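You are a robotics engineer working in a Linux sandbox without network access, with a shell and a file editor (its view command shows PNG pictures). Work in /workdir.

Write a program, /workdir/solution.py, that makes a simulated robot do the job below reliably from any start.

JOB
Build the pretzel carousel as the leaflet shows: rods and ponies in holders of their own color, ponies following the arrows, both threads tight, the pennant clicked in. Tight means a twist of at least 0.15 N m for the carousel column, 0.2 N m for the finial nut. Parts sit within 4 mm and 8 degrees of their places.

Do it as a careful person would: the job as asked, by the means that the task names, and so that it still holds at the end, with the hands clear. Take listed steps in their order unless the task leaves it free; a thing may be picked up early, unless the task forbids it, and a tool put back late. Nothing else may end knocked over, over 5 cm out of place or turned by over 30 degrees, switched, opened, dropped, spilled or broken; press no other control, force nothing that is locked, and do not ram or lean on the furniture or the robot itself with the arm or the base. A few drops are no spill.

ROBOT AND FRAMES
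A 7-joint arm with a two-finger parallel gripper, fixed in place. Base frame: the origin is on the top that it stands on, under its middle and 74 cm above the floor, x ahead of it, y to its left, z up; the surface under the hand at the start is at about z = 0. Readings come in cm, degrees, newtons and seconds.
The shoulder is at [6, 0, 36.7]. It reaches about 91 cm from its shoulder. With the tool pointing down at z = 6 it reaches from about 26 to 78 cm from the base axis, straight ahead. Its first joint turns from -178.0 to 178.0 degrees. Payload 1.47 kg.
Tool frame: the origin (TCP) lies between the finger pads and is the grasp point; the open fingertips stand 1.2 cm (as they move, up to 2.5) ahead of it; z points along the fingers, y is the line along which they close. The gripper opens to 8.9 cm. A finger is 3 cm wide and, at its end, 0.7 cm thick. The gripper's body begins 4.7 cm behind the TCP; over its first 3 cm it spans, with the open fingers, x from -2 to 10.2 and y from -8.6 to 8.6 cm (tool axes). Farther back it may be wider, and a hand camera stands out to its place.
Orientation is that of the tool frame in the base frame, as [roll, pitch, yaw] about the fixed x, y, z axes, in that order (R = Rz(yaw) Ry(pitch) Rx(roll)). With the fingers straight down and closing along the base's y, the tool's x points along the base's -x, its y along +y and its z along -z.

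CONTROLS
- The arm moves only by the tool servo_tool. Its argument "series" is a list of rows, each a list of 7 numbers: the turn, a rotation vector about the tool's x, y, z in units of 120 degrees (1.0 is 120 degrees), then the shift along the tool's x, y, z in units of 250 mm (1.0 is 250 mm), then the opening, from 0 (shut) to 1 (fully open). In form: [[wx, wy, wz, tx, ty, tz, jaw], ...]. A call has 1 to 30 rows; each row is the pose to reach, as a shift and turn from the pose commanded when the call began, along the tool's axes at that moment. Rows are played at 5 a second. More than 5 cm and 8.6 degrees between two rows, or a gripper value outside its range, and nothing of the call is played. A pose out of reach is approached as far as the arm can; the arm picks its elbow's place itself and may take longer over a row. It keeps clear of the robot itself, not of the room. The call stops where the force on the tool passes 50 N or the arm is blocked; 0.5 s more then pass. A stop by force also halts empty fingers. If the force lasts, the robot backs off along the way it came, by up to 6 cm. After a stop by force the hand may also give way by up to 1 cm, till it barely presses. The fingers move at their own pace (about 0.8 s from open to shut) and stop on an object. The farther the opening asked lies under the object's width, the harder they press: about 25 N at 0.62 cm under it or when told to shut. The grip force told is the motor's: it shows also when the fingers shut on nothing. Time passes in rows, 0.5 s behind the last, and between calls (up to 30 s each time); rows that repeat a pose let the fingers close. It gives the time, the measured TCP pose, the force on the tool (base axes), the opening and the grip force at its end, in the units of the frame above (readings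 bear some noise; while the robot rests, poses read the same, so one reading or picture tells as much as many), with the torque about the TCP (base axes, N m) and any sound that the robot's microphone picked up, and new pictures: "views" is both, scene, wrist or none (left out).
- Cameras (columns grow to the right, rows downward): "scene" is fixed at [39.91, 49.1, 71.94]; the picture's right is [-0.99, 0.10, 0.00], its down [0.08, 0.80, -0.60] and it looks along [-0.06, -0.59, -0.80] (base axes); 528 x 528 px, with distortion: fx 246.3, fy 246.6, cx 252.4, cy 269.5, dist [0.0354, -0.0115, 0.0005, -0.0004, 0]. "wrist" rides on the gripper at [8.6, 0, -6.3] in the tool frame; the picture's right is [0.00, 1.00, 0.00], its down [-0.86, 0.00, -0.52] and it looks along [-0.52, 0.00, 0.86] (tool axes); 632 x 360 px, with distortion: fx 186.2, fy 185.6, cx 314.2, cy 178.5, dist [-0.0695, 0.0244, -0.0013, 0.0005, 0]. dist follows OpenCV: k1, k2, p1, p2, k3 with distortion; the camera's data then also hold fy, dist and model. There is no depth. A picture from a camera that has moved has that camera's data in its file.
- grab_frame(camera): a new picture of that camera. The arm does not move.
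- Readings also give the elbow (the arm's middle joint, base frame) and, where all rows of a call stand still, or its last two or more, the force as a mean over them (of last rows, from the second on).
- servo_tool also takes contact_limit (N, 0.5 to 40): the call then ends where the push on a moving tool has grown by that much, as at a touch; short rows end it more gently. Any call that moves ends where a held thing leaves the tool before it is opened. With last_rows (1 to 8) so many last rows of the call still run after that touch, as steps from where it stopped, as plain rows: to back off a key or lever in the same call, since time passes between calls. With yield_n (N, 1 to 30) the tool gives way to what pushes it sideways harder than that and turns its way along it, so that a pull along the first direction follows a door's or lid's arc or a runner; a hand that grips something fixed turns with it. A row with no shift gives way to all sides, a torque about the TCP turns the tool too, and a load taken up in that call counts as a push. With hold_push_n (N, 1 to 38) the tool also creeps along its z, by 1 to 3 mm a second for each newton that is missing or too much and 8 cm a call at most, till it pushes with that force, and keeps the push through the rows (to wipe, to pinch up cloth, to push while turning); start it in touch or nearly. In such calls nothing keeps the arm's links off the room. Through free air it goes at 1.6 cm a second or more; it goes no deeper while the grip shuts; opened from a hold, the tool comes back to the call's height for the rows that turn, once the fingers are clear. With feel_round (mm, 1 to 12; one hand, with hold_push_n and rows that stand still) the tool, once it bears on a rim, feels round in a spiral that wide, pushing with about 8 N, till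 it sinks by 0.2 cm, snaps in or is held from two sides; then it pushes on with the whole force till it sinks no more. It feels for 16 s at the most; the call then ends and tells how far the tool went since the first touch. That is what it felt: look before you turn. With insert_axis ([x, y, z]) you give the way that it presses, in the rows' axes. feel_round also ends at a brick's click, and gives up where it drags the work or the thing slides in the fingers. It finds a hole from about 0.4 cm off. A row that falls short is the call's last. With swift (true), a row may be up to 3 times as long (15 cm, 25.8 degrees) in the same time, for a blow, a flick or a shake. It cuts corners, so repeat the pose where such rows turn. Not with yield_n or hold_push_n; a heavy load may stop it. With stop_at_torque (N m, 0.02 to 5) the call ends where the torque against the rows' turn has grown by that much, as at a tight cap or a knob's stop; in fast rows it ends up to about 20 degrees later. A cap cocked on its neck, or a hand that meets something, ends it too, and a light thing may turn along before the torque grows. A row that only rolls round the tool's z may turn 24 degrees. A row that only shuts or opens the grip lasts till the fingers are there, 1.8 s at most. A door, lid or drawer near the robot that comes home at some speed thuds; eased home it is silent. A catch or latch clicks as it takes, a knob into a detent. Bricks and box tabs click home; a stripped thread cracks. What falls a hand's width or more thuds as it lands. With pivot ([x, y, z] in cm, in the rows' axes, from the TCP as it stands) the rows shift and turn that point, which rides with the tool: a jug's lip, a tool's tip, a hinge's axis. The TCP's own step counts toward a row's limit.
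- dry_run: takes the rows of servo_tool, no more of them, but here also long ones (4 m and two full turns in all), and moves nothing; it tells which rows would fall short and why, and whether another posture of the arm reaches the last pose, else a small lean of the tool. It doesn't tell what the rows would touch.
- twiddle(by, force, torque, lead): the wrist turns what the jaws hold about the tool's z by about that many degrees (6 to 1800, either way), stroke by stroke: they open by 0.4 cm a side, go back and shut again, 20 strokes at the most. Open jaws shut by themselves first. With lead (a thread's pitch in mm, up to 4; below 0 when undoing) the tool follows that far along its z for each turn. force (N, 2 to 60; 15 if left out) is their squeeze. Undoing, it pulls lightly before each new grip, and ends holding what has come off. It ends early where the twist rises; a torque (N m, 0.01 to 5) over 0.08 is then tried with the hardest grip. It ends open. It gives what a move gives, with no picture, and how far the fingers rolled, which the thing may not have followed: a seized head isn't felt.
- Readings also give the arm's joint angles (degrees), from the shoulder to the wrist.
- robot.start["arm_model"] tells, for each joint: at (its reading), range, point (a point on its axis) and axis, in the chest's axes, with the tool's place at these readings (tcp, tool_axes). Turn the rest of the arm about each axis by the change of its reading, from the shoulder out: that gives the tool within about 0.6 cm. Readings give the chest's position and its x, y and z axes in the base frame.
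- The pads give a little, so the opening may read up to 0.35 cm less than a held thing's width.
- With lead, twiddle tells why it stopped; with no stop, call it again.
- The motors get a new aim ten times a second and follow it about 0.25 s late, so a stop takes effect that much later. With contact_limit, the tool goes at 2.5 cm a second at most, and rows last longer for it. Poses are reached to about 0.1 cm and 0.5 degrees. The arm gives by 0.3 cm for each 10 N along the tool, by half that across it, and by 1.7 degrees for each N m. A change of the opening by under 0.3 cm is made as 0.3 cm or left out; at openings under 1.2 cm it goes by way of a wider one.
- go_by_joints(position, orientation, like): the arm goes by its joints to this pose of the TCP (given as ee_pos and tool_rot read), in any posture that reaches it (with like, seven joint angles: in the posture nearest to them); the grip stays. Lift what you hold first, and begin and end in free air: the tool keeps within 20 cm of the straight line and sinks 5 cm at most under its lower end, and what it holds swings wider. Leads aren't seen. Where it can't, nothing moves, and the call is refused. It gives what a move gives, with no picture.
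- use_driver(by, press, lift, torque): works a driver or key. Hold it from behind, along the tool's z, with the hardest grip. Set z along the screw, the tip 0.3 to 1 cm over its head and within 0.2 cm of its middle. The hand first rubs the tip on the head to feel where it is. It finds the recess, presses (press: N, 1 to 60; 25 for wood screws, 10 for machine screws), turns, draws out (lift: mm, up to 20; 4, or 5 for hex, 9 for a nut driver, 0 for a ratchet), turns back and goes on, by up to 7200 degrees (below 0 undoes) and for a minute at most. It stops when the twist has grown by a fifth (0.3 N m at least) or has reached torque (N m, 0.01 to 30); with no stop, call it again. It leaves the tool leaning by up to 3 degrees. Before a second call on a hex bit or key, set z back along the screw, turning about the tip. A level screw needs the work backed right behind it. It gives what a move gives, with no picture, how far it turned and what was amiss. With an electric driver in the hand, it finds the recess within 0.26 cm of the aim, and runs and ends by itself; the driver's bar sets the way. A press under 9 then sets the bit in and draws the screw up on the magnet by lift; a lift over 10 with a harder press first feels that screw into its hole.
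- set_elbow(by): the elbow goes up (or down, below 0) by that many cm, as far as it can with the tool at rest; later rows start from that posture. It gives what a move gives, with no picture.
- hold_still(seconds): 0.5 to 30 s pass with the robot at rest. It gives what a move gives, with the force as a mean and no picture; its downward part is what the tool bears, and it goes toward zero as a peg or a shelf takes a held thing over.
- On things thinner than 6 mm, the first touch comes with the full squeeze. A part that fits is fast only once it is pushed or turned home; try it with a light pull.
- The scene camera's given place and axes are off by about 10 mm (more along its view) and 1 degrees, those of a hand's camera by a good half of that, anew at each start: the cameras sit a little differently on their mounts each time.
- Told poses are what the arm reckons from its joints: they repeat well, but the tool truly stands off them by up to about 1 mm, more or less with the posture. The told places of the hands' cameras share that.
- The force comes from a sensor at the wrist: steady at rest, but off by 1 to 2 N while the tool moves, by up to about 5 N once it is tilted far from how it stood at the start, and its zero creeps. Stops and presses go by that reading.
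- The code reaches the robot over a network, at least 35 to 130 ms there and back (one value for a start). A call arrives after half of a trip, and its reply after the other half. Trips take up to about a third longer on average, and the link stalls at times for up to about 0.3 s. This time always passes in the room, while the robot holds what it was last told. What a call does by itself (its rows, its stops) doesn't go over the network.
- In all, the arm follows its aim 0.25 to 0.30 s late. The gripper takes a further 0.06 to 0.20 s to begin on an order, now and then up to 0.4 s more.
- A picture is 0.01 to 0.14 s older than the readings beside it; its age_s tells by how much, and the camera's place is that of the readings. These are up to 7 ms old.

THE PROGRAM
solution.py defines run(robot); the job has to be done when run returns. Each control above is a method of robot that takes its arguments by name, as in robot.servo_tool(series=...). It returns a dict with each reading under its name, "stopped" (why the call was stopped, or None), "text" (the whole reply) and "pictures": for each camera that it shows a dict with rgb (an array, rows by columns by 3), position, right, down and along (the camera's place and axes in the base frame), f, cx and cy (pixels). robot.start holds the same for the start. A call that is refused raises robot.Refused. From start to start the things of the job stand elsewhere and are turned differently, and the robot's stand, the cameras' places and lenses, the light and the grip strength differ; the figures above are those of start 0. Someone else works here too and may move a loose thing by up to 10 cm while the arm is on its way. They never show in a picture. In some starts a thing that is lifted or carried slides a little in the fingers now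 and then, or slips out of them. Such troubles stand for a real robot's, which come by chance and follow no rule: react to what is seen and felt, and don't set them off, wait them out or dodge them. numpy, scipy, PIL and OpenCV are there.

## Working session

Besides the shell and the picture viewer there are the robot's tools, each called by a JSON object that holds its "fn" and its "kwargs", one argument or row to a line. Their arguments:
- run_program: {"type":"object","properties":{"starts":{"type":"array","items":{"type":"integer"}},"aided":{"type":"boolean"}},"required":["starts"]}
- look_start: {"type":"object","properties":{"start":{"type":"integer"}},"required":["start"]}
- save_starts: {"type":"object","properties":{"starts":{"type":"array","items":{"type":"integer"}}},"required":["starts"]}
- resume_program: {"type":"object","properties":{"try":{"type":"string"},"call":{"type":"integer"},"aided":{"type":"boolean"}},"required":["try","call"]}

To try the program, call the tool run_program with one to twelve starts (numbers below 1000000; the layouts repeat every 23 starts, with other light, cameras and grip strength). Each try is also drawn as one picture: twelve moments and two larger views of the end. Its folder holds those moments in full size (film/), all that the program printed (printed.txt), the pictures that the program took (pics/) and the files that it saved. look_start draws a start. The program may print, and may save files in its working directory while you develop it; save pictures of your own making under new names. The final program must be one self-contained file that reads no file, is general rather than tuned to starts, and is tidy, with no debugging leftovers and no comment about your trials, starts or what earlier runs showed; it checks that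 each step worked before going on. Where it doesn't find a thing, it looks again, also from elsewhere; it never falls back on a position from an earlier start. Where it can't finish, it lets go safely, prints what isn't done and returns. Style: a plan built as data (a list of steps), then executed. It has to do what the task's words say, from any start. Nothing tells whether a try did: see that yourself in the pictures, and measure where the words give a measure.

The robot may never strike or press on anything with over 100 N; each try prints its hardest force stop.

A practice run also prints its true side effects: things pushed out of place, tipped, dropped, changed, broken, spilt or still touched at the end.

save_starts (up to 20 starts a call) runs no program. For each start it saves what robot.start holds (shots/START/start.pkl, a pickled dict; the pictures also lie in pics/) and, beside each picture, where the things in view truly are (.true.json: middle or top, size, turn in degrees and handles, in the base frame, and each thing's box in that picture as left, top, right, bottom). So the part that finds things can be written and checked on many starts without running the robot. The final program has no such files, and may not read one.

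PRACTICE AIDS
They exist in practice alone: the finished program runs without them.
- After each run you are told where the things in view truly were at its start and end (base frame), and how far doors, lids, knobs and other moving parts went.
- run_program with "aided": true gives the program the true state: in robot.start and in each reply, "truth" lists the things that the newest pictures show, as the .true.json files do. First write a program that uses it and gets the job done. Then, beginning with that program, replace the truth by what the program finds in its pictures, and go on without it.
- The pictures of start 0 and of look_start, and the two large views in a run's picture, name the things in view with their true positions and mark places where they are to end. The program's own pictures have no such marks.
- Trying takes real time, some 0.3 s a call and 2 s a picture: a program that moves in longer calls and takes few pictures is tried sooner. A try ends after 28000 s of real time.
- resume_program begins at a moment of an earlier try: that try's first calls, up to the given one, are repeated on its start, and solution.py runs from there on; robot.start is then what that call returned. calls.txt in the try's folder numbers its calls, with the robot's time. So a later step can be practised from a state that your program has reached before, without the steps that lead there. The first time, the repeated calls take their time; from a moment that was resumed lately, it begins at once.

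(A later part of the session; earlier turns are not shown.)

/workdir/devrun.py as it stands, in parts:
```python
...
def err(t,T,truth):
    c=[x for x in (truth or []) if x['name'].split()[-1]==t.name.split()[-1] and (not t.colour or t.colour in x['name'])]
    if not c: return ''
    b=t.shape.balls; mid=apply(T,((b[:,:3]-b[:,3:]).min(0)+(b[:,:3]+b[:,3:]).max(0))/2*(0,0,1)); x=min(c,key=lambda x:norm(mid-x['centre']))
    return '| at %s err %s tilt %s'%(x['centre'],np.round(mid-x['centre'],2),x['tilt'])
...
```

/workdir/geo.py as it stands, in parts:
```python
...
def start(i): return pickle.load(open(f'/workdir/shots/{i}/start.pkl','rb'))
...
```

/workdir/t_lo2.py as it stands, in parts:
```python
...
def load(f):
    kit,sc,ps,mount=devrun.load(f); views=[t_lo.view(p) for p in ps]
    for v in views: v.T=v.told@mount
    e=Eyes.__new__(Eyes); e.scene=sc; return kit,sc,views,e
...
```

```bash
cd /workdir && cat src/p_kit.py src/q_job.py
```

```text
# ---------------------------------------------------------------- the kit and the plan

@dataclasses.dataclass
class Step:
    """Steps of one stage may be taken in any order; 'skill' is the method of Job that carries the step out."""
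    stage: int
    skill: str
    thing: Thing
    seat: Seat = None
    done: bool = False
    tries: int = 0
    put_off: int = 0

    def __str__(self):
        return f"{self.skill.replace('_', ' ')} the {self.thing}"


class Kit:
    """The things of the job, each in its holder. 'ride' is 0 where the arrows run counter-clockwise, else 180."""

    def __init__(self):
        self.base, self.column, self.guide = Thing("base", BASE), Thing("column", COLUMN), Thing("rod guide", GUIDE)
        self.canopy, self.nut = Thing("canopy", CANOPY), Thing("finial nut", NUT)
        self.rack, self.tray = Thing("rod rack", RACK), Thing("pony tray", TRAY)
        self.leaflet, self.peg_block = Thing("leaflet", LEAFLET), Thing("peg block", PEG_BLOCK)
        sockets = [Seat(self.rack, T, ROUND, 2.6, 1.8) for T in SOCKETS]
        stalls = [Seat(self.tray, T, (0, 180), 1.6, 0.95) for T in STALLS]
        perches = [Seat(self.rack, T @ flat(0, -2 * side) @ PONY.rests[name].pose, (0,), 1.0, 3.0, rest=name)
                   for T in PERCHES for name, side in FLANKS.items()]
        self.rods = [Thing("rod", ROD, "candy", sockets).settle(seat) for seat in sockets]
        self.ponies = [Thing("pony", PONY, "paint", stalls + perches).settle(seat) for seat in stalls]
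        socket = Seat(self.rack, PENNANT_SOCKET, ROUND, 1.8, 1.0)
        self.pennant = Thing("pennant", PENNANT, None, [socket]).settle(socket)
        self.loose = [self.base, self.leaflet, self.canopy, self.rack, self.tray, self.guide, self.peg_block,
                      self.column, self.nut]
        self.ride = 0


def make_plan(kit, shoulder):
    """The leaflet's steps. Rods and ponies go to holders of their own colour, those at a handy distance first."""
    def on_column(height, lift, depth, turns=ROUND, spins=False):
        return Seat(kit.base, flat(0, 0, 0, height), turns, lift, depth, spins)

    def matched(parts, holders):
        for part in sorted(parts, key=lambda part: awkwardness(part.T, shoulder)):
            yield part, holders.pop([colour for colour, _ in holders].index(part.colour))[1]

    colours = [colour for colour, _ in kit.base.marks]
    cups = [(colour, Seat(kit.base, T, ROUND, OUT_OF_GUIDE, 1.6, guide=kit.guide)) for colour, T in zip(colours[:6], CUPS)]
    slots = [(colour, Seat(kit.base, T, (kit.ride,), 2.0, 1.1)) for colour, T in zip(colours[6:], SLOTS)]
    return [Step(1, "make_room_round", kit.base),
            Step(2, "screw_on", kit.column, on_column(3.1, 1.8, 0.8, spins=True)),
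            Step(3, "seat", kit.guide, on_column(10.4, 10.3, 1.2, GUIDE.turns)),
            *(Step(4, "seat", rod, seat) for rod, seat in matched(kit.rods, cups)),
            *(Step(5, "seat", pony, seat) for pony, seat in matched(kit.ponies, slots)),
            Step(6, "look_over", kit.base),
            Step(7, "seat", kit.canopy, on_column(13.0, 7.7, 1.2)),
            Step(8, "screw_on", kit.nut, on_column(19.65, 1.0, 0.8, spins=True)),
            Step(9, "click_in", kit.pennant, on_column(20.6, 1.8, 0.9)),
            Step(10, "look_over", kit.base)]


# ---------------------------------------------------------------- the job

THREAD_PITCH = 1.35
TRIES = 12

# For each thread: how far it goes down (cm), the twist at which spinning ends, the one asked for and the one aimed at.
Thread = collections.namedtuple("Thread", "travel snug tight firm")
THREADS = {COLUMN: Thread(0.5, 0.12, 0.15, 0.21), NUT: Thread(0.85, 0.25, 0.2, 0.25)}


class Job:
    """Carries out the plan step by step, checks each step and mends what it can."""

    def __init__(self, robot):
        self.arm, self.kit, self.motion, self.scene = Arm(robot), Kit(), Motion(robot.start), Scene()
        self.eyes, self.planner = Eyes(Mover(self.arm, self.motion, self.scene)), Planner(self.motion, self.scene)
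        self.hands, self.plan = Hands(self.eyes, self.planner), []

    def prepare(self):
        """Looks the kit over and makes the plan."""
        self.scene.table = Table([View(picture) for picture in self.arm.reading["pictures"].values()])
        self.eyes.study(self.kit, self.eyes.take_stock(self.kit))
        self.plan = make_plan(self.kit, self.motion.kin.shoulder)

    def find_again(self, thing):
        """Looks for a thing anew; its steps are then open again."""
        thing = thing.root() if thing.fast else thing
        steps = [step for step in self.plan if step.thing is thing]
        for step in steps:
            step.done = False
        self.eyes.locate(thing, [step.seat for step in steps])

    def confirm(self, thing):
        """Makes sure that a thing sits where it was put; where two looks don't make that plain, it is searched for."""
        if not (self.eyes.sits(thing, [self.eyes.look()]) or self.eyes.sits(thing, self.eyes.face(thing))):
            self.settle_doubt(thing)

    def settle_doubt(self, thing):
        seat = thing.seat
        self.find_again(thing)
        if thing.seat is not seat:
            raise Trouble(f"the {thing} doesn't sit right")

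    def enclose(self, thing, grips, to_turn=False):
        self.hands.set_aside()
        move = (self.planner.hold_to_turn if to_turn else self.planner.hold)(thing, grips, near=self.arm.joints)
        if not move:
            raise NoWay(f"the {thing} can't be reached")
        self.hands.enclose(thing, move.grip, move.stances[0])

    def make_room_round(self, base, _):
        """Shifts the bare base where the hand can't get all round it."""
        if base.guests:
            return
        if base.held:
            self.hands.set_aside()
        caution, self.motion.caution = self.motion.caution, 1.3 * self.motion.caution
        site = self.planner.better_site(base, [step for step in self.plan if step.seat])
        self.motion.caution = caution
        if site:
            self.hands.let_go(base, site, self.hands.bring(base, site))
            self.eyes.track(base, [self.eyes.look()])

    def seat(self, thing, seat):
        if thing.seat is not seat:
            self.hands.let_go(thing, seat, self.hands.bring(thing, seat))
        self.confirm(thing)

    def look_over(self, base, _):
        """Makes sure from all sides that no pony has been knocked, nor a rod as long as the canopy doesn't shut them in.
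        After a search for one of them, the rest are looked over anew."""
        outward = heading(base.T[:3, 3] - self.motion.kin.shoulder)
        ponies = sorted(self.kit.ponies, key=lambda pony: wrap(heading((pony.T - base.T)[:3, 3]) - outward))
        parts = ponies + ([] if self.kit.canopy.host is base else self.kit.rods)
        while parts:
            flanks = {pony: self.eyes.face(pony) for pony in ponies}
            views = sum(flanks.values(), [])
            self.eyes.track(base, views)
            doubtful = [part for part in parts if self.eyes.sits(part, flanks.get(part, views), 0.48) is False]
            for part in doubtful:
                self.settle_doubt(part)
            parts = [part for part in parts if doubtful and part not in doubtful]

    def screw_on(self, thing, seat):
        thread, grips = THREADS[thing.shape], thing.shape.rests["upright"].grips
        if thing.seat is seat:
            self.enclose(thing, suited(grips, seat))
        else:
            thing.settle(seat, self.hands.bring(thing, seat))
        slid = self.hands.height_over(thing.T @ self.hands.grip.pose)
        if slid > 0.3:
            self.arm.set_jaws(self.hands.grip.opening)
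            self.arm.slide(shifted(self.arm.T, -slid * UP), 0.2, contact_limit=TOUCH)
        start, roll = self.arm.T, self.arm.joints[6]
        if not any(self.arm.call("twiddle", by=1800, torque=thread.snug, lead=THREAD_PITCH)["stopped"] for _ in range(5)):
            raise Trouble(f"the thread of the {thing} doesn't take", thing)
        drift = (self.arm.T - start)[:3, 3] * (1, 1, 0)
        seat.host.local, thing.local = shifted(seat.host.T, drift), shifted(seat.pose, -thread.travel * UP)
        self.hands.way_back, thing.fast = [p + drift for p in self.hands.way_back], True
        self.arm.set_jaws(self.hands.grip.opening)
        widest = max(grip.width for grip in grips)
        if self.hands.grip.width < widest:
            self.hands.withdraw()
            self.enclose(thing, [grip for grip in grips if grip.width == widest], to_turn=True)
        else:
            self.arm.roll(roll - self.arm.joints[6])
        felt = self.hands.wrench(thing, thread.firm)
        self.hands.withdraw()
        if felt < thread.tight + 0.01:
            raise Trouble(f"the {thing} took a twist of only {felt:.2f} N m")

    def click_in(self, thing, seat):
        def clicked():
            return self.arm.clicks > 0

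        if thing.seat is not seat:
            self.arm.clicks = 0
            turn = self.hands.bring(thing, seat)
            self.hands.press(12, 0.6, clicked)
            self.hands.let_go(thing, seat, turn)
        if not clicked():
            self.enclose(thing, PENNANT_PUSHES)
            self.hands.press(38, 1.5, clicked)
            self.hands.withdraw()
        thing.fast = clicked()
        if not thing.fast:
            self.confirm(thing)
            raise Trouble(f"the {thing} didn't click")

    def recover(self, trouble):
        """Gets the hand free and finds again what has gone astray."""
        lost = self.hands.back_out() or trouble.thing
        if lost and lost.host and not lost.held:
            carrier = lost.root()
            if carrier is not self.kit.base or not self.eyes.sees(carrier, [self.eyes.look()], NEARLY_KNOWN):
                self.find_again(carrier)
        if lost:
            self.find_again(lost)

    def carry_out(self, step):
        self.motion.caution = 0.5 if step.put_off else 1.0
        getattr(self, step.skill)(step.thing, step.seat)
        step.done, self.planner.failed = True, []
        print("done:", step)

    def next_step(self):
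        """The step to try next; None when all are done, or when a stage can't be finished."""
        left = [step for step in self.plan if not step.done]
        ready = [step for step in left if step.stage == left[0].stage and step.tries < TRIES]
        return min(ready, key=lambda step: (not step.thing.held, step.put_off), default=None)

    def execute(self):
        while step := self.next_step():
            try:
                self.carry_out(step)
            except Trouble as trouble:
                print(f"{step}: {trouble}")
                step.tries += 1
                step.put_off += isinstance(trouble, NoWay)
                try:
                    self.recover(trouble)
                except Trouble as further:
                    print(f"{step}: {further}")
                    step.tries += 1
                    step.put_off += 1

    def stand_down(self):
        """Leaves the hand empty and clear; where no place can be planned, the load is set down right below."""
        with contextlib.suppress(Trouble):
            if not self.hands.back_out():
                self.hands.set_aside()
        with contextlib.suppress(Trouble):
            if self.arm.guests and self.hands.holds():
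                self.hands.way_back = [self.arm.T[:3, 3]]
                self.hands.release_below()
            self.hands.withdraw()
            self.hands.mover.retreat()


def run(robot):
    job = Job(robot)
    try:
        job.prepare()
        job.execute()
    except Exception as error:
        print(f"given up: {error!r}")
    if not job.plan:
        print("not done: the whole job")
        return
    job.stand_down()
    for step in job.plan:
        if not step.done:
            print("not done:", step)
```

```bash
cd /workdir && cat src/0_head.py src/b_solids.py src/e_table.py src/d_body.py
```

```text
"""Builds the pretzel carousel.

The hand's camera surveys the table and fits a model of each part to its pictures (Eyes). The leaflet's steps are
then laid out as a list (make_plan) and carried out one by one (Job): grips and routes are chosen in the model
(Planner, Motion), parts are taken and seated by sight and touch (Hands), and each step is checked before the next.
Lengths are in cm, angles in degrees, forces in N and twists in N m.
"""
import collections
import contextlib
import dataclasses
import functools
import itertools
import math
import operator

import cv2
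import numpy as np
from scipy.sparse.csgraph import dijkstra
from scipy.spatial.transform import Rotation


class Trouble(Exception):
    """Something did not go as planned; 'thing' is what has to be looked for because of it."""

    def __init__(self, message, thing=None):
        super().__init__(message)
        self.thing = thing


class NoWay(Trouble):
    """The planner finds no grip or no route."""


class Missing(Trouble):
    def __init__(self, thing):
        super().__init__(f"the {thing} is not where it was", thing)


# ---------------------------------------------------------------- solids

class Blocks:
    """Boxes and cylinders, for distances and lines of sight. A size is (half x, half y, half z, radius)."""

    def __init__(self, poses=(), sizes=()):
        self.poses = np.array(poses, float).reshape(-1, 4, 4)
        self.sizes = np.array(sizes, float).reshape(-1, 4)

    def __add__(self, other):
        return Blocks(np.r_[self.poses, other.poses], np.r_[self.sizes, other.sizes])

    def moved(self, T):
        return Blocks(T @ self.poses, self.sizes)

    def local(self, P):
        return (P[None] - self.poses[:, None, :3, 3]) @ self.poses[:, :3, :3]

    def distances(self, P):
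        """Signed distance from each block to each point."""
        q = np.abs(self.local(P)) - self.sizes[:, None, :3]
        side = (np.hypot(np.maximum(q[..., 0], 0), np.maximum(q[..., 1], 0))
                + np.minimum(np.maximum(q[..., 0], q[..., 1]), 0) - self.sizes[:, 3:])
        return np.hypot(np.maximum(side, 0), np.maximum(q[..., 2], 0)) + np.minimum(np.maximum(side, q[..., 2]), 0)

    def nearest(self, P):
        """Distance from each of many points to the nearest block."""
        return functools.reduce(np.minimum, (Blocks(*block).distances(P)[0] for block in zip(self.poses, self.sizes)))

    def gap(self, balls, far=6.0):
        """Least distance to any of the balls (x, y, z, radius), told up to 'far'."""
        if not len(self.poses) or not len(balls):
            return far
        middle = balls[:, :3].mean(axis=0)
        spread = (np.linalg.norm(balls[:, :3] - middle, axis=1) + balls[:, 3]).max()
        near = self.distances(middle[None])[:, 0] < spread + far
        if not near.any():
            return far
        return min(far, float((Blocks(self.poses[near], self.sizes[near]).distances(balls[:, :3]) - balls[:, 3]).min()))

    def balls(self):
        """Balls that fill the blocks well enough to keep them off other things."""
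        balls = []
        for T, (hx, hy, hz, radius) in zip(self.poses, self.sizes):
            r = max(0.35, min(hx + radius, hy + radius, hz))
            pitch = 1.2 * max(r, 0.8)
            xs, ys, zs = (np.linspace(-1, 1, math.ceil(2 * max(h - r, 0) / pitch) + 1) * max(h - r, 0) for h in (hx, hy, hz))
            plan = [(x, y, 0) for x in xs for y in ys]
            for rho in np.arange(radius - r, 0.1, -2.5 * pitch):
                plan += list(ring(rho, 0, math.ceil(2 * np.pi * rho / pitch)))
            balls += [(*apply(T, p + z * UP), r) for p in plan for z in zs]
        return np.array(balls)

    def hides(self, eye, P, grow=0.0):
        """Which points lie behind a block, seen from the eye."""
        if not len(self.poses):
            return np.zeros(len(P), bool)
        o = self.local(eye[None])
        d = self.local(P) - o
        d = np.where(np.abs(d) < 1e-9, 1e-9, d)
        radius = self.sizes[:, 3:]
        half = np.maximum(self.sizes[:, None, :3] + np.c_[radius, radius, 0 * radius][:, None] + grow, 0.01)
        t0, t1 = (-half - o) / d, (half - o) / d
        enter, leave = np.minimum(t0, t1).max(axis=2), np.maximum(t0, t1).min(axis=2)
        a = (d[..., :2] ** 2).sum(axis=2)
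        b = (d[..., :2] * o[..., :2]).sum(axis=2)
        root = b * b - a * ((o[..., :2] ** 2).sum(axis=2) - (radius + grow) ** 2)
        reach = np.sqrt(np.maximum(root, 0))
        enter = np.where(radius > 0, np.maximum(enter, (-b - reach) / a), enter)
        leave = np.where(radius > 0, np.minimum(leave, (-b + reach) / a), leave)
        return ((enter < leave) & (enter < 1) & (leave > 0)).any(axis=0)


def box(x0, x1, y0, y1, z0, z1, T=np.eye(4)):
    return Blocks([T @ frame(((x0 + x1) / 2, (y0 + y1) / 2, (z0 + z1) / 2))],
                  [(abs(x1 - x0) / 2, abs(y1 - y0) / 2, abs(z1 - z0) / 2, 0)])


def cylinder(r, z0, z1, T=np.eye(4)):
    return Blocks([T @ frame((0, 0, (z0 + z1) / 2))], [(0, 0, abs(z1 - z0) / 2, r)])


def rectangle(hx, hy):
    return [(-hx, -hy), (hx, -hy), (hx, hy), (-hx, hy)]


def ring(r, z, count, phase=0.0):
    return np.array([polar(r, phase + 360 * k / count, z) for k in range(count)])


def spaced(a, b, pitch, trim=0.0):
    """Evenly spread points between a and b, away from both ends."""
    a, b = np.asarray(a, float), np.asarray(b, float)
    length = norm(b - a)
    n = max(1, round((length - 2 * trim) / pitch))
    return a + np.outer((trim + (np.arange(n) + 0.5) / n * max(length - 2 * trim, 0)) / max(length, 2 * trim), b - a)


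class Lathe:
    """A turned shape. Its profile (r, z) runs with the material on its left, so from the bottom up on the outside."""

    def __init__(self, profile, T=np.eye(4), pitch=0.3):
        self.T, self.pitch = T, pitch
        self.profile = np.array(profile, float)
        d = np.diff(self.profile, axis=0)
        self.normals = np.c_[d[:, 1], -d[:, 0]] / np.linalg.norm(d, axis=1, keepdims=True)

    def outline(self, eye):
        """Rows of (point, tangent, outward direction) where the shape's outline is seen from the eye."""
        rows = [np.zeros((0, 9))]
        for (r, z), n0, n1 in zip(self.profile[1:-1], self.normals[:-1], self.normals[1:]):
            if n0[0] * n1[1] - n0[1] * n1[0] < 0.05:
                continue
            a = np.linspace(0, 2 * np.pi, max(12, round(2 * np.pi * r / self.pitch)), endpoint=False)
            out = np.c_[np.cos(a), np.sin(a), 0 * a]
            P = r * out + z * UP
            N0, N1 = n0[0] * out + n0[1] * UP, n1[0] * out + n1[1] * UP
            seen = ((eye - P) * N0).sum(axis=1) * ((eye - P) * N1).sum(axis=1) < 0
            rows.append(np.c_[P, np.cross(UP, out), N0 + N1][seen])
        for a, b, n in zip(self.profile[:-1], self.profile[1:], self.normals):
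            cosine = (n @ a - n[1] * eye[2]) / max(n[0] * math.hypot(eye[0], eye[1]), 1e-9)
            if n[0] > 0.1 and abs(cosine) < 1 and norm(b - a) > 0.3:
                for sign in (-1, 1):
                    out = polar(1, heading(eye) + sign * math.degrees(math.acos(cosine)))
                    A, B = a[0] * out + a[1] * UP, b[0] * out + b[1] * UP
                    P = spaced(A, B, self.pitch, 0.08)
                    rows.append(np.c_[P, np.tile(np.r_[B - A, n[0] * out + n[1] * UP], (len(P), 1))])
        return np.concatenate(rows)


class Prism:
    """A polygon (counter-clockwise; clockwise for a hole) drawn out from z0 to z1. With z0 == z1 it is paint."""

    def __init__(self, polygon, z0, z1, T=np.eye(4), pitch=0.3, faces=(1,)):
        self.T = T
        corners = np.c_[np.array(polygon, float), np.zeros(len(polygon))]
        self.paint = z0 == z1
        rows = []
        for a, b in zip(corners, np.roll(corners, -1, axis=0)):
            side = np.cross(b - a, UP) / norm(b - a)
            for face in faces if norm(b - a) > 0.25 else ():
                P = spaced(a, b, pitch, 0.1) + (z1 if face > 0 else z0) * UP
                rows.append(np.c_[P, np.tile(np.r_[b - a, side, face * UP], (len(P), 1))])
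        self.rows = np.concatenate(rows)

    def outline(self, eye):
        P, along, side, cap = np.split(self.rows, 4, axis=1)
        sees_side, sees_cap = ((eye - P) * side).sum(axis=1) > 0, ((eye - P) * cap).sum(axis=1) > 0
        if self.paint:
            return np.c_[P, along, side][sees_cap]
        return np.c_[P, along, side + cap][sees_side != sees_cap]


# ---------------------------------------------------------------- the table and the room

TALLEST = 28.0


def grid(xs, ys, z=0.0):
    return np.stack(np.meshgrid(xs, ys, [z], indexing="ij"), axis=-1)[:, :, 0]


class Table:
    """The teal top as a rectangle, x along its length. Its ends count as walls, its far side as a full bench."""

    def __init__(self, views):
        cells = grid(np.arange(-130.0, 131), np.arange(-130.0, 131))
        teal, seen = np.zeros((2,) + cells.shape[:2], np.uint8)
        for view in views:
            uv = view.project(cells)
            shown = view.inside(uv) & (np.linalg.norm(cells - view.eye, axis=-1) < 3 * view.eye[2])
            teal |= shown & is_teal(sample(tones(cv2.GaussianBlur(view.smooth, (0, 0), 1.0)), uv))
            seen |= shown
        count, labels, stats, _ = cv2.connectedComponentsWithStats(cv2.morphologyEx(teal, cv2.MORPH_OPEN, None))
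        if count < 2 or stats[1:, 4].max() < 1500:
            raise Trouble("the table top is not in view")
        main = 1 + np.argmax(stats[1:, 4])
        away = cv2.distanceTransform((labels != main).astype(np.uint8), cv2.DIST_L2, 3)
        top = np.isin(labels, [k for k in range(1, count) if stats[k, 4] > 60 and away[labels == k].min() < 25])
        rim = top & (cv2.erode(top.astype(np.uint8), None) == 0)
        true_edge = cv2.erode(seen, None, iterations=2)[rim] > 0

        def support(yaw):
            q = (cells[rim] @ rot("z", yaw))[:, :2]
            return np.exp(-(np.minimum(q - q.min(axis=0), q.max(axis=0) - q).min(axis=1)[true_edge] / 2) ** 2).sum()

        yaw = max(np.arange(0, 90, 0.5), key=support)
        extent = np.ptp(cells[rim] @ rot("z", yaw), axis=0)
        yaw += 90 * (extent[1] > extent[0])
        q = cells[rim] @ rot("z", yaw)
        self.T = frame(rot("z", yaw) @ (q.min(axis=0) + q.max(axis=0)) / 2, rot("z", yaw))
        self.half = np.ptp(q, axis=0)[:2] / 2
        x, y = self.half
        self.top = box(-x, x, -y, y, -10, 0, self.T)
        self.unexplored = box(-x, x, -y, y, 0, TALLEST, self.T)
        far = -np.sign(inv(self.T)[1, 3])
        self.room = STAND + box(-x, x, far * y, far * (y + 80), -10, TALLEST, self.T)
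        for s in (-1, 1):
            self.room += box(s * (x - 2), s * (x + 80), -200, 200, -10, 200, self.T)

    def inset(self, P):
        """How far points lie inside the table's edges."""
        return (self.half - np.abs(apply(inv(self.T), P)[..., :2])).min(axis=-1)


# ---------------------------------------------------------------- the robot's body

FULL_OPENING = 8.9
CAMERA_PLACE = np.array([8.6, 0.0, -6.3])
CAMERA_LOOK = np.array([-0.5155, 0.0, 0.8569])

# Tubes round the links with all joints at zero: link, one end, other end, radius.
ARM_TUBES = [(0, (6, -1.5, 37), (6, 0, 28), 5.6),
             (1, (6, 8.5, 37), (6, 8.5, 49), 5.2), (1, (6, 8.5, 49), (6, -1.5, 49), 5.2),
             (2, (6, 0, 55), (11.3, 0, 66), 5.0), (2, (11.3, 3, 66), (11.3, -3, 66), 5.0),
             (3, (11.3, -6.5, 66), (3.5, -6.5, 75), 4.6), (3, (3.5, -6.5, 75), (3.5, 2.5, 75), 4.8),
             (4, (3.5, 0, 81), (3.5, -0.5, 87), 4.8), (4, (3.5, -2.5, 90.5), (3.5, -4.3, 94), 4.2),
             (4, (3.5, -4.5, 97), (3.5, -4.5, 100.3), 4.4), (4, (3.5, -1, 100.3), (3.5, 2.5, 100.3), 4.4),
             (5, (-0.7, 2, 100.3), (-4.1, 1, 100.3), 4.4), (5, (-4.1, 0, 104.5), (-4.1, 0, 108), 4.2)]

# The robot's stand: plate, pedestal, the arm's foot and the camera pole.
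STAND = (box(-14.2, 14.2, -13.4, 22.0, 7.0, 10.1) + cylinder(11.0, 0, 8) + cylinder(6.4, 10, 12, flat(6, 0))
         + cylinder(5.2, 12, 26, flat(6, 0)) + box(-5, 2, -3.5, 3.5, 10, 18) + cylinder(4.0, 10, 200, flat(-10, 19)))


def tip_reach(width):
    """How far the fingertips stand ahead of the TCP at this opening."""
    return math.sqrt(5.5 ** 2 - (width / 2 - 0.9) ** 2) - 2.99


def string(a, b, radius, pitch):
    """Balls from a to b."""
    a, b = np.asarray(a, float), np.asarray(b, float)
    P = np.linspace(a, b, max(2, math.ceil(norm(b - a) / pitch) + 1))
    return np.c_[P, np.full(len(P), radius)]


def moved_balls(T, balls):
    return np.c_[apply(T, balls[:, :3]), balls[:, 3]]


def knuckle(width):
    """Where a finger is hinged, and the elbow of the link that carries it (y, z in the tool frame)."""
    hinge = np.array([width / 2 + 2.6, tip_reach(width) - 6.1])
    root = np.array([3.5, -9.1])
    along = (hinge - root) / 5.5
    return hinge, root + 4.5 * along + 2.15 * np.array([along[1], -along[0]]), root


@functools.lru_cache(maxsize=None)
def finger_balls(width):
    tip, inner = tip_reach(width), width / 2
    balls = [string((x, inner + 0.35, tip - 0.35), (x, inner + 0.35, tip - 3.6), 0.35, 0.6)
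             for x in (-1.15, -0.4, 0.4, 1.15)]
    balls += [string((x, inner + 0.85, tip - 1.5), (x, inner + 1.1, tip - 3.8), 0.55, 0.7) for x in (-0.6, 0.6)]
    balls = np.concatenate(balls)
    return np.r_[balls, balls * (1, -1, 1, 1)]


@functools.lru_cache(maxsize=None)
def palm_balls(width):
    """The gripper without its finger pads, with the camera."""
    hinge, elbow, root = knuckle(width)
    balls = [string((0, *hinge), (0, *elbow), 0.85, 0.9), string((0, *elbow), (0, *root), 0.85, 0.9)]
    for x in (-0.65, 0.65):
        balls += [string((x, width / 2 + 1.3, hinge[1] + 1.8), (x, *hinge), 0.8, 0.9),
                  string((x, width / 2 + 1.1, hinge[1] + 1.5), (x, 2.0, -7.0), 0.7, 1.0)]
    balls += [string((x, 0.5, -5.6), (x, 4.3, -5.6), 0.95, 1.0) for x in (-1.35, 0, 1.35)]
    balls += [string((x, 0.8, z), (x, y, z), r, 1.6) for side in (-1, 1)
              for x, y, z, r in ((0.9 * side, 3.7, -7.4, 1.7), (1.0 * side, 3.2, -10, 2.2), (1.0 * side, 2.2, -13, 2.8))]
    balls += [string((-4.4, y, -9.3), (-4.4, y, -11.5), 1.5, 1.1) for y in (0.7, 2.0)]
    balls = np.concatenate(balls)
    camera = np.r_[[[9.5, 0, -8.2, 2.5]], string((8, 0, -9.6), (3.5, 0, -13.2), 1.0, 1.2)]
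    return np.r_[balls, balls * (1, -1, 1, 1), camera]


def hand_blocks(width):
    """What of the gripper stands in its own camera's picture (tool frame)."""
    tip = tip_reach(width)
    hinge, elbow, _ = knuckle(width)
    blocks = box(-2.4, 2.4, -5.4, 5.4, -15, -4.6)
    for s in (-1, 1):
        blocks += box(-1.5, 1.5, s * width / 2, s * (width / 2 + 0.8), tip - 1.2, tip)
        blocks += box(-1.5, 1.5, s * width / 2, s * (width / 2 + 1.5), tip - 4.0, tip - 0.9)
        blocks += box(-1.5, 1.5, s * min(width / 2, 1.2), s * (elbow[0] + 0.8), -9, hinge[1] + 1.4)
        blocks += box(-1.5, 1.5, s * width / 2, s * (hinge[0] + 0.4), hinge[1], tip - 3.6)
    return blocks


ARM_BALLS = np.concatenate([string(a, b, r, 3.5) for _, a, b, r in ARM_TUBES])
ARM_LINKS = np.concatenate([[link] * len(string(a, b, r, 3.5)) for link, a, b, r in ARM_TUBES])


def arm_centres(links):
    """Centres of the balls round the arm, given the link motions of one posture or of many."""
    L = links[..., ARM_LINKS, :, :]
    return (L[..., :3, :3] @ ARM_BALLS[:, :3, None])[..., 0] + L[..., :3, 3]
```

```bash
cd /workdir && cat sol_dev.py devrun.py ed.py mk.sh; cat t_fore.py t_wall.py; ls runs | tail -40
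```

```text
import sys; sys.path.insert(0,'/workdir')
import devrun
def run(robot): devrun.main(robot)
# development: runs lib's job with logging of calls and fits
import sys; sys.path.insert(0,'/workdir')
import lib, dev, pickle, numpy as np, builtins, traceback, time, resource
from lib import *
SH={k:v for k,v in vars(lib).items() if isinstance(v,Shape)}
class Pk(pickle.Pickler):
    def persistent_id(s,o):
        if isinstance(o,Shape): return [k for k,v in SH.items() if v is o][0]
        if isinstance(o,dev.Spy): return 'robot'
def save(o,path): Pk(open(path,'wb')).dump(o)
def load(path,robot=None):
    class Up(pickle.Unpickler):
        def persistent_load(s,k): return robot if k=='robot' else SH[k]
    return Up(open(path,'rb')).load()
def room(t):
    x,y=t.half; far=-np.sign(inv(t.T)[1,3]); b=STAND+box(-x,x,far*y,far*(y+80),-10,TALLEST,t.T)
    for s in(-1,1): b+=box(s*(x-2),s*(x+80),-200,200,-10,200,t.T)
    return b
def err(t,T,truth):
    c=[x for x in (truth or []) if x['name'].split()[-1]==t.name.split()[-1] and (not t.colour or t.colour in x['name'])]
    if not c: return ''
    b=t.shape.balls; mid=apply(T,((b[:,:3]-b[:,3:]).min(0)+(b[:,:3]+b[:,3:]).max(0))/2*(0,0,1)); x=min(c,key=lambda x:norm(mid-x['centre']))
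    return '| at %s err %s tilt %s'%(x['centre'],np.round(mid-x['centre'],2),x['tilt'])
def main(robot,resume=None,drops=None,skip=()):
    pickle.dump(dict(robot.start),open('start.pkl','wb'))
    r=dev.Spy(robot); P=dev.P; t0=time.time()
    def pr(*a):
        P('##',*a,'[%.0fs]'%(time.time()-t0)); builtins.print(*a)
    lib.print=pr
    adj=lib.adjust
    def adjust(fits,views,*a,**k):
        B=[f.thing.T for f in fits]; out=adj(fits,views,*a,**k)
        if len(fits)==1 and getattr(r,'busy',0):
            f=fits[0]; t=f.thing; D=inv(f.about)@t.T@inv(B[0])@f.about; e=''
            c=[x for x in (r.truth or []) if x['name'].split()[-1]==t.name.split()[-1]]
            if c:
                mid=apply(t.T,(t.shape.balls[:,:3].min(0)+t.shape.balls[:,:3].max(0))/2*(0,0,1)); x=min(c,key=lambda x:norm(mid-x['centre']))
                e='| err %s z0 %.1f/%.1f tilt %s'%(np.round(mid-x['centre'],2)[:2],t.T[2,3],x['foot_top_z'][0],x['tilt'])
                if t.shape in(BASE,GUIDE,PONY): e+=' dyaw %.1f'%wrap(yaw_of(t.T)-x['yaw'],60)
            P('   fit',t,'HELD' if t.held else '','n%d m%.2f'%(f.count,f.match),np.round(D[:3,3],2),np.round(Rotation.from_matrix(D[:3,:3]).as_rotvec(degrees=True),1),e)
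        return out
    lib.adjust=adjust
    prep=Job.prepare
    def prepare(s):
        if resume:
            j=load(resume,r); s.__dict__.update(j.__dict__); s.arm.reading=robot.start; r.calls=int(resume.split('job')[-1].split('.')[0])
            s.scene.table.room=room(s.scene.table)
        else: prep(s)
        r.busy=1; r.job=s; pr('prepared')
    Job.prepare=prepare
    co=Job.carry_out
    def carry_out(s,step):
        save(s,'job%04d.pkl'%r.calls); return co(s,step)
    Job.carry_out=carry_out
    ex=Job.execute
    def execute(s):
        try: ex(s)
        except Exception: P(traceback.format_exc()); raise
    Job.execute=execute
    lik=Eyes.likeliest
    def likeliest(s,thing,views,seats,spot,reach):
        r.busy=0; save((s,thing,seats,spot,reach,[v.n for v in views]),'loc%04d.pkl'%r.calls); out=lik(s,thing,views,seats,spot,reach); r.busy=1
        P('   locate',thing,len(views),'conv %.2f'%out[0],'tilt %.0f'%np.degrees(np.arccos(np.clip(out[1][2,2],-1,1))),err(thing,out[1],r.truth)); return out
    Eyes.likeliest=likeliest
    if drops:
        rng=np.random.default_rng(int(abs(robot.start['pictures']['scene']['position'][0])*1000)); wd=Hands.withdraw; sw=Mover.swing; cd=Hands.come_down; plan={}
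        def let(a,t):
            plan[id(t)]=None; P('## DROP',t,np.round(t.T[:3,3],1)); w=a.asked_width; a.set_jaws(a.width+1.0); a.play([np.zeros(6)]*2); a.set_jaws(w)
        def mode(a):
            t=next(iter(a.guests),None)
            if t and id(t) not in plan: plan[id(t)]=rng.choice(['lift','way','down'],p=drops.get('p',(.3,.5,.2))) if rng.random()<drops.get(t.name,0) else None
            return t,plan.get(id(t))
        def withdraw(h):
            t,m=mode(h.arm)
            if m=='lift' and h.way_back: h.arm.slide(frame(h.arm.T[:3,3]+rng.uniform(.1,1)*(h.way_back[-1]-h.arm.T[:3,3]),h.arm.T[:3,:3]),1.2); let(h.arm,t)
            wd(h)
        def swing(m,posture,goal=None,halvings=3):
            t,k=mode(m.arm)
            if k=='way' and halvings==3 and (goal is not None or rng.random()<.5):
                plan[id(t)]=None; sw(m,m.arm.joints+rng.uniform(.1,1)*(posture-m.arm.joints)); let(m.arm,t); raise Trouble('the held thing left the tool')
            return sw(m,posture,goal,halvings)
        def come_down(h,stance,aim):
            g=cd(h,stance,aim); t,m=mode(h.arm)
            if m=='down': h.arm.slide(frame(h.arm.T[:3,3]+rng.uniform(0,.8)*(h.way_back[-1]-h.arm.T[:3,3]),h.arm.T[:3,:3]),1.2); h.way_back.pop(0); let(h.arm,t); raise Trouble('the held thing left the tool')
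            return g
        Hands.withdraw=withdraw; Mover.swing=swing; Hands.come_down=come_down
    if skip:
        mp=lib.make_plan; lib.make_plan=lambda *a:[s for s in mp(*a) if s.thing.name not in skip and s.skill not in skip]
    if resume: Job.__init__=lambda s,robot:None
    call=Arm.call
    def call2(s,control,asked=None,**k):
        out=call(s,control,asked,**k)
        if asked is not None and not out['stopped']: r.errs.append((control,len(k.get('series',[])),untwist(inv(asked)@s.T),(s.T-asked)[:3,3]))
        return out
    Arm.call=call2; r.errs=[]
    look=Eyes.look
    def look2(s):
        v=look(s); v.n=r.n-1
        rd=s.arm.reading; s.arm.reading={k:x for k,x in rd.items() if k not in('pictures','truth')}
        save(s,'s%03d.pkl'%(r.n-1)); s.arm.reading=rd; return v
    Eyes.look=look2
    try: lib.run(r)
    except Exception: P(traceback.format_exc()); raise
    finally: pickle.dump(r.errs,open('errs.pkl','wb')); P('## end real %.0fs cpu %.0fs mem %d'%(time.time()-t0,time.process_time(),resource.getrusage(0).ru_maxrss/1024))
def sub(path, a, b, n=1):
    path='/workdir/src/'+path if not path.startswith('/') else path
    s=open(path).read(); assert a in s,(path,a); open(path,'w').write(s.replace(a,b,n))
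def between(path, a, b, new):
    path='/workdir/src/'+path
    s=open(path).read(); i=s.index(a); j=s.index(b,i) if b else len(s); open(path,'w').write(s[:i]+new+s[j:])
cat src/0_head.py src/[a-y]_*.py > lib.py
# forecasts of logged descents from the exact posture at the top
import glob,re,sys,pickle,os,devrun
from lib import *
np.set_printoptions(linewidth=200,suppress=True)
out=[]
def sv(m,q):
    L=m.kin.links(q[None])[0]; T=L[6]@m.kin.tool; w=(L[:,:3,:3]@m.kin.axes[...,None])[...,0]; o=(L[:,:3,:3]@m.kin.points[...,None])[...,0]+L[:,:3,3]
    return np.linalg.svd(np.c_[np.cross(w,T[:3,3]-o),20*w],compute_uv=False)[-1]
for d in sys.argv[1:]:
    js=sorted(glob.glob(d+'/job*.pkl'))
    if not js: continue
    j=devrun.load(js[-1]); t=j.scene.table; m=j.motion; B=t.room+j.kit.leaflet.blocks()
    L=[l.rstrip() for l in open(d+'/log.txt') if l[0].isdigit() and 'REFUSED' not in l]
    for i,l in enumerate(L[:-3]):
        if 'go_by' in l and ' pic ' in L[i+1] and "7.0}" in L[i+2]:
            try: q=q0=np.array(pickle.load(open(d+'/'+L[i+1].split()[2]+'.pkl','rb'))['q'])
            except FileNotFoundError: continue
            Q=[np.array(eval(re.search(r' q (\[[^\]]*\])$',x).group(1)),float) for x in itertools.takewhile(lambda x:'go_by' not in x and 'twid' not in x,L[i+2:i+8]) if 'servo' in x]
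            Ts=m.kin.forward(np.array(Q)); k=np.argmin(Ts[:,2,3]); A=m.kin.forward(q)[0]; F=[q]
            for p in (Ts[0,:3,3],Ts[k,:3,3]):
                p0=m.kin.forward(q)[0][:3,3]
                for s in np.linspace(p0,p,2+int(norm(p-p0)/.4))[1:]: q=m.kin.refine([q],frame(s,A[:3,:3])[None],range(7))[0][0]; F.append(q)
            F=np.array(F); gap=lambda Q:min(B.gap(np.c_[P,ARM_BALLS[:,3]][ARM_LINKS>=2]) for P in arm_centres(m.kin.links(np.array(Q))))
            out.append(dict(at=d[5:].replace('_start',':')+'@'+l.split()[0],dq=int(re.search(r'dq (\d+)',l).group(1)),slack=m.kin.slack(F).min().round(),gap=round(gap(F),1),real=round(gap(Q),1),sv=sv(m,q0).round(2),swing=np.abs(Q[k]-q0)[[0,2]].max().round(),err=np.abs(F[-1]-Q[k])[:3].max().round(),q=q0.round().astype(int).tolist()))
pickle.dump(out,open('fore.pkl','wb')); print(len(out),'sv',np.percentile([o['sv'] for o in out],[0,1,2,5,10,25,50]))
for o in sorted(out,key=lambda o:o['sv']):
    if o['slack']<1 or o['gap']<1.5 or o['real']<1.5 or o['err']>15 or o['dq']>12: print(*['%s=%s'%kv for kv in o.items()])
# least gap of the arm's links to the walls (table ends), the stand and the leaflet over logged postures and swings
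import glob,re,sys,pickle,devrun
from lib import *
for d in sys.argv[1:]:
    js=sorted(glob.glob(d+'/job*.pkl'))
    if not js: continue
    j=devrun.load(js[-1]); t=j.scene.table; m=j.motion; x,y=t.half
    B={'wall':sum((box(s*x,s*(x+80),-200,200,-10,200,t.T) for s in(-1,1)),Blocks()),'stand':STAND,'leaf':j.kit.leaflet.blocks()}
    best={k:(9,) for k in B}; prev=None
    for l in open(d+'/log.txt'):
        k=re.search(r' w ([\d.]+) q (\[[^\]]*\])$',l.rstrip())
        if not k: continue
        q=np.array(eval(k.group(2)),float); Q=np.linspace(prev,q,6)[1:] if 'go_by' in l and prev is not None else q[None]; prev=q
        for P in arm_centres(m.kin.links(Q)):
            for n,b in B.items(): best[n]=min(best[n],(round(b.gap(np.c_[P,ARM_BALLS[:,3]][ARM_LINKS>=2]),1),l.split()[0]+l.split()[1][0]))
    print(d[5:].replace('_start',':'),' '.join('%s %s'%(k,'@'.join(map(str,v))) for k,v in best.items() if v[0]<6),end=' | ')
057_start1036
058_start1036
059_start1036
059_start1039
059_start1040
059_start1042
059_start2312
059_start2317
059_start2318
059_start2322
060_start1047
060_start1048
060_start1049
060_start1050
060_start1051
060_start1052
060_start1053
060_start1054
060_start1055
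060_start1056
060_start1057
060_start1058
061_start1053
061_start1059
061_start1060
061_start1061
061_start1062
061_start1063
061_start1064
061_start1065
061_start1066
061_start1067
061_start1068
061_start1069
062_start1067
063_start1067
064_start1053
064_start1059
064_start1066
064_start1067
```

```bash
cd /workdir && cat > t_sv.py <<'E'
import pickle,numpy as np
o=pickle.load(open('fore.pkl','rb')); print(len(o))
sv=np.array([x['sv'] for x in o]); err=np.array([x['err'] for x in o]); sw=np.array([x['swing'] for x in o]); q=np.array([x['q'] for x in o]); dq=np.array([x['dq'] for x in o])
flip=np.abs(q[:,4])>100
for name,m in (('plain',~flip),('flip',flip)):
    print(name,m.sum())
    for a,b in zip([0,1,2,3,4,5,6,8,10],[1,2,3,4,5,6,8,10,99]):
        k=m&(sv>=a)&(sv<b)
        if k.any(): print('  sv',a,b,k.sum(),'swing',np.percentile(sw[k],[50,90,100]),'err',np.percentile(err[k],[50,90,100]),'dq',np.percentile(dq[k],[50,90,100]))
for x in sorted(o,key=lambda x:-x['swing'])[:24]: print(*['%s=%s'%kv for kv in x.items()])
s=pickle.load(open('shots/0/start.pkl','rb')); print(s['arm_model']['range'])
E
python3 t_sv.py; cat t_job.py | head -60; cat fake.py | head -80
```

```text
1365
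plain 1270
  sv 0 1 2 swing [12.5 17.7 19. ] err [2.5 3.7 4. ] dq [2.5 3.7 4. ]
  sv 1 2 20 swing [16.  28.1 32. ] err [1.  1.2 3. ] dq [ 2.   8.2 10. ]
  sv 2 3 24 swing [17.5 37.9 46. ] err [1.  3.7 8. ] dq [ 2.  4. 11.]
  sv 3 4 28 swing [ 5.5 37.8 67. ] err [ 1.   2.3 13. ] dq [1.  3.3 5. ]
  sv 4 5 34 swing [ 8.  20.4 32. ] err [1. 3. 7.] dq [ 2.   7.7 11. ]
  sv 5 6 52 swing [ 4.  10.9 30. ] err [1. 3. 9.] dq [1. 2. 9.]
  sv 6 8 127 swing [ 5.  15.4 36. ] err [ 1.  3. 14.] dq [ 1.  3. 39.]
  sv 8 10 396 swing [ 2.  7. 66.] err [ 1.  3. 72.] dq [ 2.  7. 18.]
  sv 10 99 587 swing [ 2.  6. 15.] err [1. 2. 7.] dq [ 1.  4. 11.]
flip 95
  sv 1 2 1 swing [12. 12. 12.] err [2. 2. 2.] dq [6. 6. 6.]
  sv 2 3 19 swing [13.  94.2 97. ] err [ 2.  66.2 68. ] dq [ 2.   5.2 16. ]
  sv 3 4 21 swing [ 28.  66. 139.] err [  2.  22. 150.] dq [ 2. 30. 35.]
  sv 4 5 10 swing [ 8.  21.2 50. ] err [ 3.   4.8 12. ] dq [ 2.5  8.  17. ]
  sv 5 6 9 swing [36.  49.4 59. ] err [ 1.  17.2 78. ] dq [ 2.  10.2 35. ]
  sv 6 8 33 swing [45. 53. 55.] err [ 1.   2.8 57. ] dq [1. 2. 3.]
  sv 8 10 2 swing [30.  49.2 54. ] err [1.5 1.9 2. ] dq [2.5 3.7 4. ]
at=051:2317@523 dq=0 slack=19.0 gap=6.0 real=0.1 sv=3.65 swing=139.0 err=150.0 q=[60, -7, -20, 148, 156, -29, 57]
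at=047:1029@424 dq=1 slack=9.0 gap=4.6 real=-0.7 sv=2.23 swing=97.0 err=68.0 q=[-11, 1, -59, 139, -166, -26, -32]
at=047:1029@369 dq=1 slack=17.0 gap=4.8 real=-0.4 sv=2.33 swing=95.0 err=67.0 q=[-12, 4, -61, 141, -158, -25, -41]
at=047:1029@556 dq=1 slack=17.0 gap=4.5 real=-0.5 sv=2.32 swing=94.0 err=66.0 q=[-14, 4, -59, 141, -158, -24, -41]
at=047:1029@286 dq=4 slack=16.0 gap=4.7 real=-0.3 sv=2.38 swing=91.0 err=66.0 q=[-17, 3, -56, 141, -159, -24, -40]
at=047:1029@614 dq=16 slack=9.0 gap=-0.0 real=-0.2 sv=2.8 swing=79.0 err=2.0 q=[-27, 1, -44, 139, -166, -26, -32]
at=047:1034@737 dq=30 slack=13.0 gap=-1.1 real=-1.5 sv=3.76 swing=73.0 err=6.0 q=[-41, 0, -30, 138, -162, -31, -52]
at=064:1067@322 dq=1 slack=8.0 gap=5.6 real=4.7 sv=3.48 swing=67.0 err=10.0 q=[57, 38, -120, 166, -88, -36, 92]
at=047:1034@675 dq=35 slack=13.0 gap=-1.6 real=-1.6 sv=3.76 swing=66.0 err=1.0 q=[-46, 0, -25, 139, -162, -30, -52]
at=051:2302@366 dq=1 slack=8.0 gap=6.0 real=6.0 sv=8.57 swing=66.0 err=72.0 q=[92, -50, -52, 173, -55, 44, -150]
at=047:1031@294 dq=31 slack=11.0 gap=6.0 real=6.0 sv=3.61 swing=64.0 err=4.0 q=[36, 1, -29, 137, -164, -30, -42]
at=059:2318@328 dq=4 slack=-49.0 gap=2.1 real=2.8 sv=5.91 swing=59.0 err=78.0 q=[86, -31, -56, 160, 121, -45, 100]
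at=059:2318@381 dq=1 slack=15.0 gap=6.0 real=6.0 sv=6.51 swing=55.0 err=1.0 q=[10, 38, -113, 155, -115, -49, -86]
at=050:1022@133 dq=1 slack=12.0 gap=5.0 real=5.1 sv=8.35 swing=54.0 err=1.0 q=[102, 52, -112, 162, -122, -60, 0]
at=051:2322@296 dq=1 slack=17.0 gap=6.0 real=6.0 sv=6.28 swing=54.0 err=2.0 q=[40, 36, -110, 153, -116, -48, -84]
at=064:1053@338 dq=1 slack=15.0 gap=6.0 real=6.0 sv=6.71 swing=54.0 err=1.0 q=[9, 39, -112, 156, -114, -51, -89]
at=051:2314@329 dq=1 slack=17.0 gap=4.8 real=5.2 sv=6.39 swing=53.0 err=1.0 q=[21, 36, -110, 153, -115, -49, -86]
at=059:2322@331 dq=1 slack=16.0 gap=6.0 real=6.0 sv=6.34 swing=53.0 err=2.0 q=[38, 36, -110, 153, -115, -48, -85]
at=051:2300@393 dq=1 slack=20.0 gap=6.0 real=6.0 sv=4.84 swing=50.0 err=3.0 q=[-19, 25, -105, 148, -124, -40, -78]
at=059:1039@553 dq=2 slack=23.0 gap=6.0 real=6.0 sv=5.99 swing=47.0 err=1.0 q=[-19, 33, -104, 147, -117, -46, -77]
at=059:1039@605 dq=1 slack=21.0 gap=6.0 real=6.0 sv=6.08 swing=47.0 err=1.0 q=[-19, 34, -104, 148, -117, -46, -78]
at=051:2317@276 dq=2 slack=23.0 gap=5.1 real=4.9 sv=6.16 swing=46.0 err=1.0 q=[15, 34, -102, 147, -116, -48, -84]
at=059:1039@252 dq=1 slack=22.0 gap=6.0 real=6.0 sv=6.08 swing=46.0 err=2.0 q=[-20, 34, -103, 147, -117, -46, -78]
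at=059:1039@390 dq=1 slack=23.0 gap=6.0 real=6.0 sv=6.05 swing=46.0 err=1.0 q=[-20, 34, -103, 147, -117, -46, -77]
[[-175.0, 175.0], [-116.0, 118.0], [-175.0, 175.0], [-3.0, 181.0], [-175.0, 175.0], [-95.0, 178.0], [-175.0, 175.0]]
import sys; sys.path.insert(0,'/workdir')
import devrun, collections
from lib import *
def lean(T): return np.degrees(np.arcsin(-T[2,0]))
def why(pl,thing,seat,grips):
    S=Stances(pl,thing,grips,seat); C=collections.defaultdict(collections.Counter)
    for k,(g,T) in enumerate(S.ways):
        key=(g.width,round(lean(T@g.pose)))
        if not S.postures[k]: C[key]['ik']+=1; continue
        tool=T@g.pose
        if not np.isfinite(S.crampedness(g,T)):
            f=S.blocks.gap(moved_balls(tool,np.r_[finger_balls(g.opening),finger_balls(g.width)])); p=S.blocks.gap(moved_balls(tool,palm_balls(g.opening)))
            C[key]['fing' if f<0.1 else 'palm' if p<0.4 else 'own/spin']+=1; continue
        if C[key]['OK']>1: continue
        while np.isfinite(S.cost[k]) and not S.work_out(k): pass
        if k in S.paths: C[key]['OK']+=1; C[key]['c']=round(S.cost[k],1); continue
        own=thing.shape.blocks.moved(T).gap(moved_balls(tool,hand_balls(g.opening)))
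        C[key]['ownfinger' if own<0.05 else 'path']+=1
    return ' '.join('%s%s'%(k,{a:b for a,b in v.items() if b}) for k,v in C.items()).replace("'",'').replace('np.float64','')
if __name__=='__main__':
    job=devrun.load(sys.argv[1]); s=job.next_step(); t=s.thing; pl=job.planner
    print(t,t.T[:3,3],seat_pose(s.seat)[:3,3],'q',job.arm.joints)
    print('  pick',why(pl,t,None,t.grips()))
    print('  seat',why(pl,t,s.seat,suited(t.shape.rests["upright"].grips,s.seat)))
# kinematic stand-in for the robot, for offline planning tests
from meas import *
class Fake:
    class Refused(Exception): pass
    def __init__(s,i):
        s.start=geo.start(i); s.K=Kinematics(s.start); s.q=np.array(s.start['joint angles']); s.w=8.87; s.log=[]
    def rep(s):
        T=s.K.forward(s.q)[0]
        return {'ee_pos':T[:3,3],'tool_rot':Rotation.from_matrix(T[:3,:3]).as_euler('xyz',degrees=True),'joint angles':s.q,'gripper_width':s.w,'stopped':None,'text':''}
    def servo_tool(s,series,**k):
        T=s.K.forward(s.q)[0]
        for r in series:
            G=T@frame(np.array(r[3:6])*25,Rotation.from_rotvec(np.array(r[:3])*120,degrees=True).as_matrix())
            s.q=s.K.refine([s.q],G[None])[0][0]; s.w=r[6]*8.9
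        return s.rep()
    def go_by_joints(s,position,orientation,like):
        s.log.append(np.abs(np.array(like)-s.q).max().round()); s.q=np.array(like); return s.rep()
    def grab_frame(s,camera): s.log.append('pic'); return {'pictures':s.start['pictures']}
```

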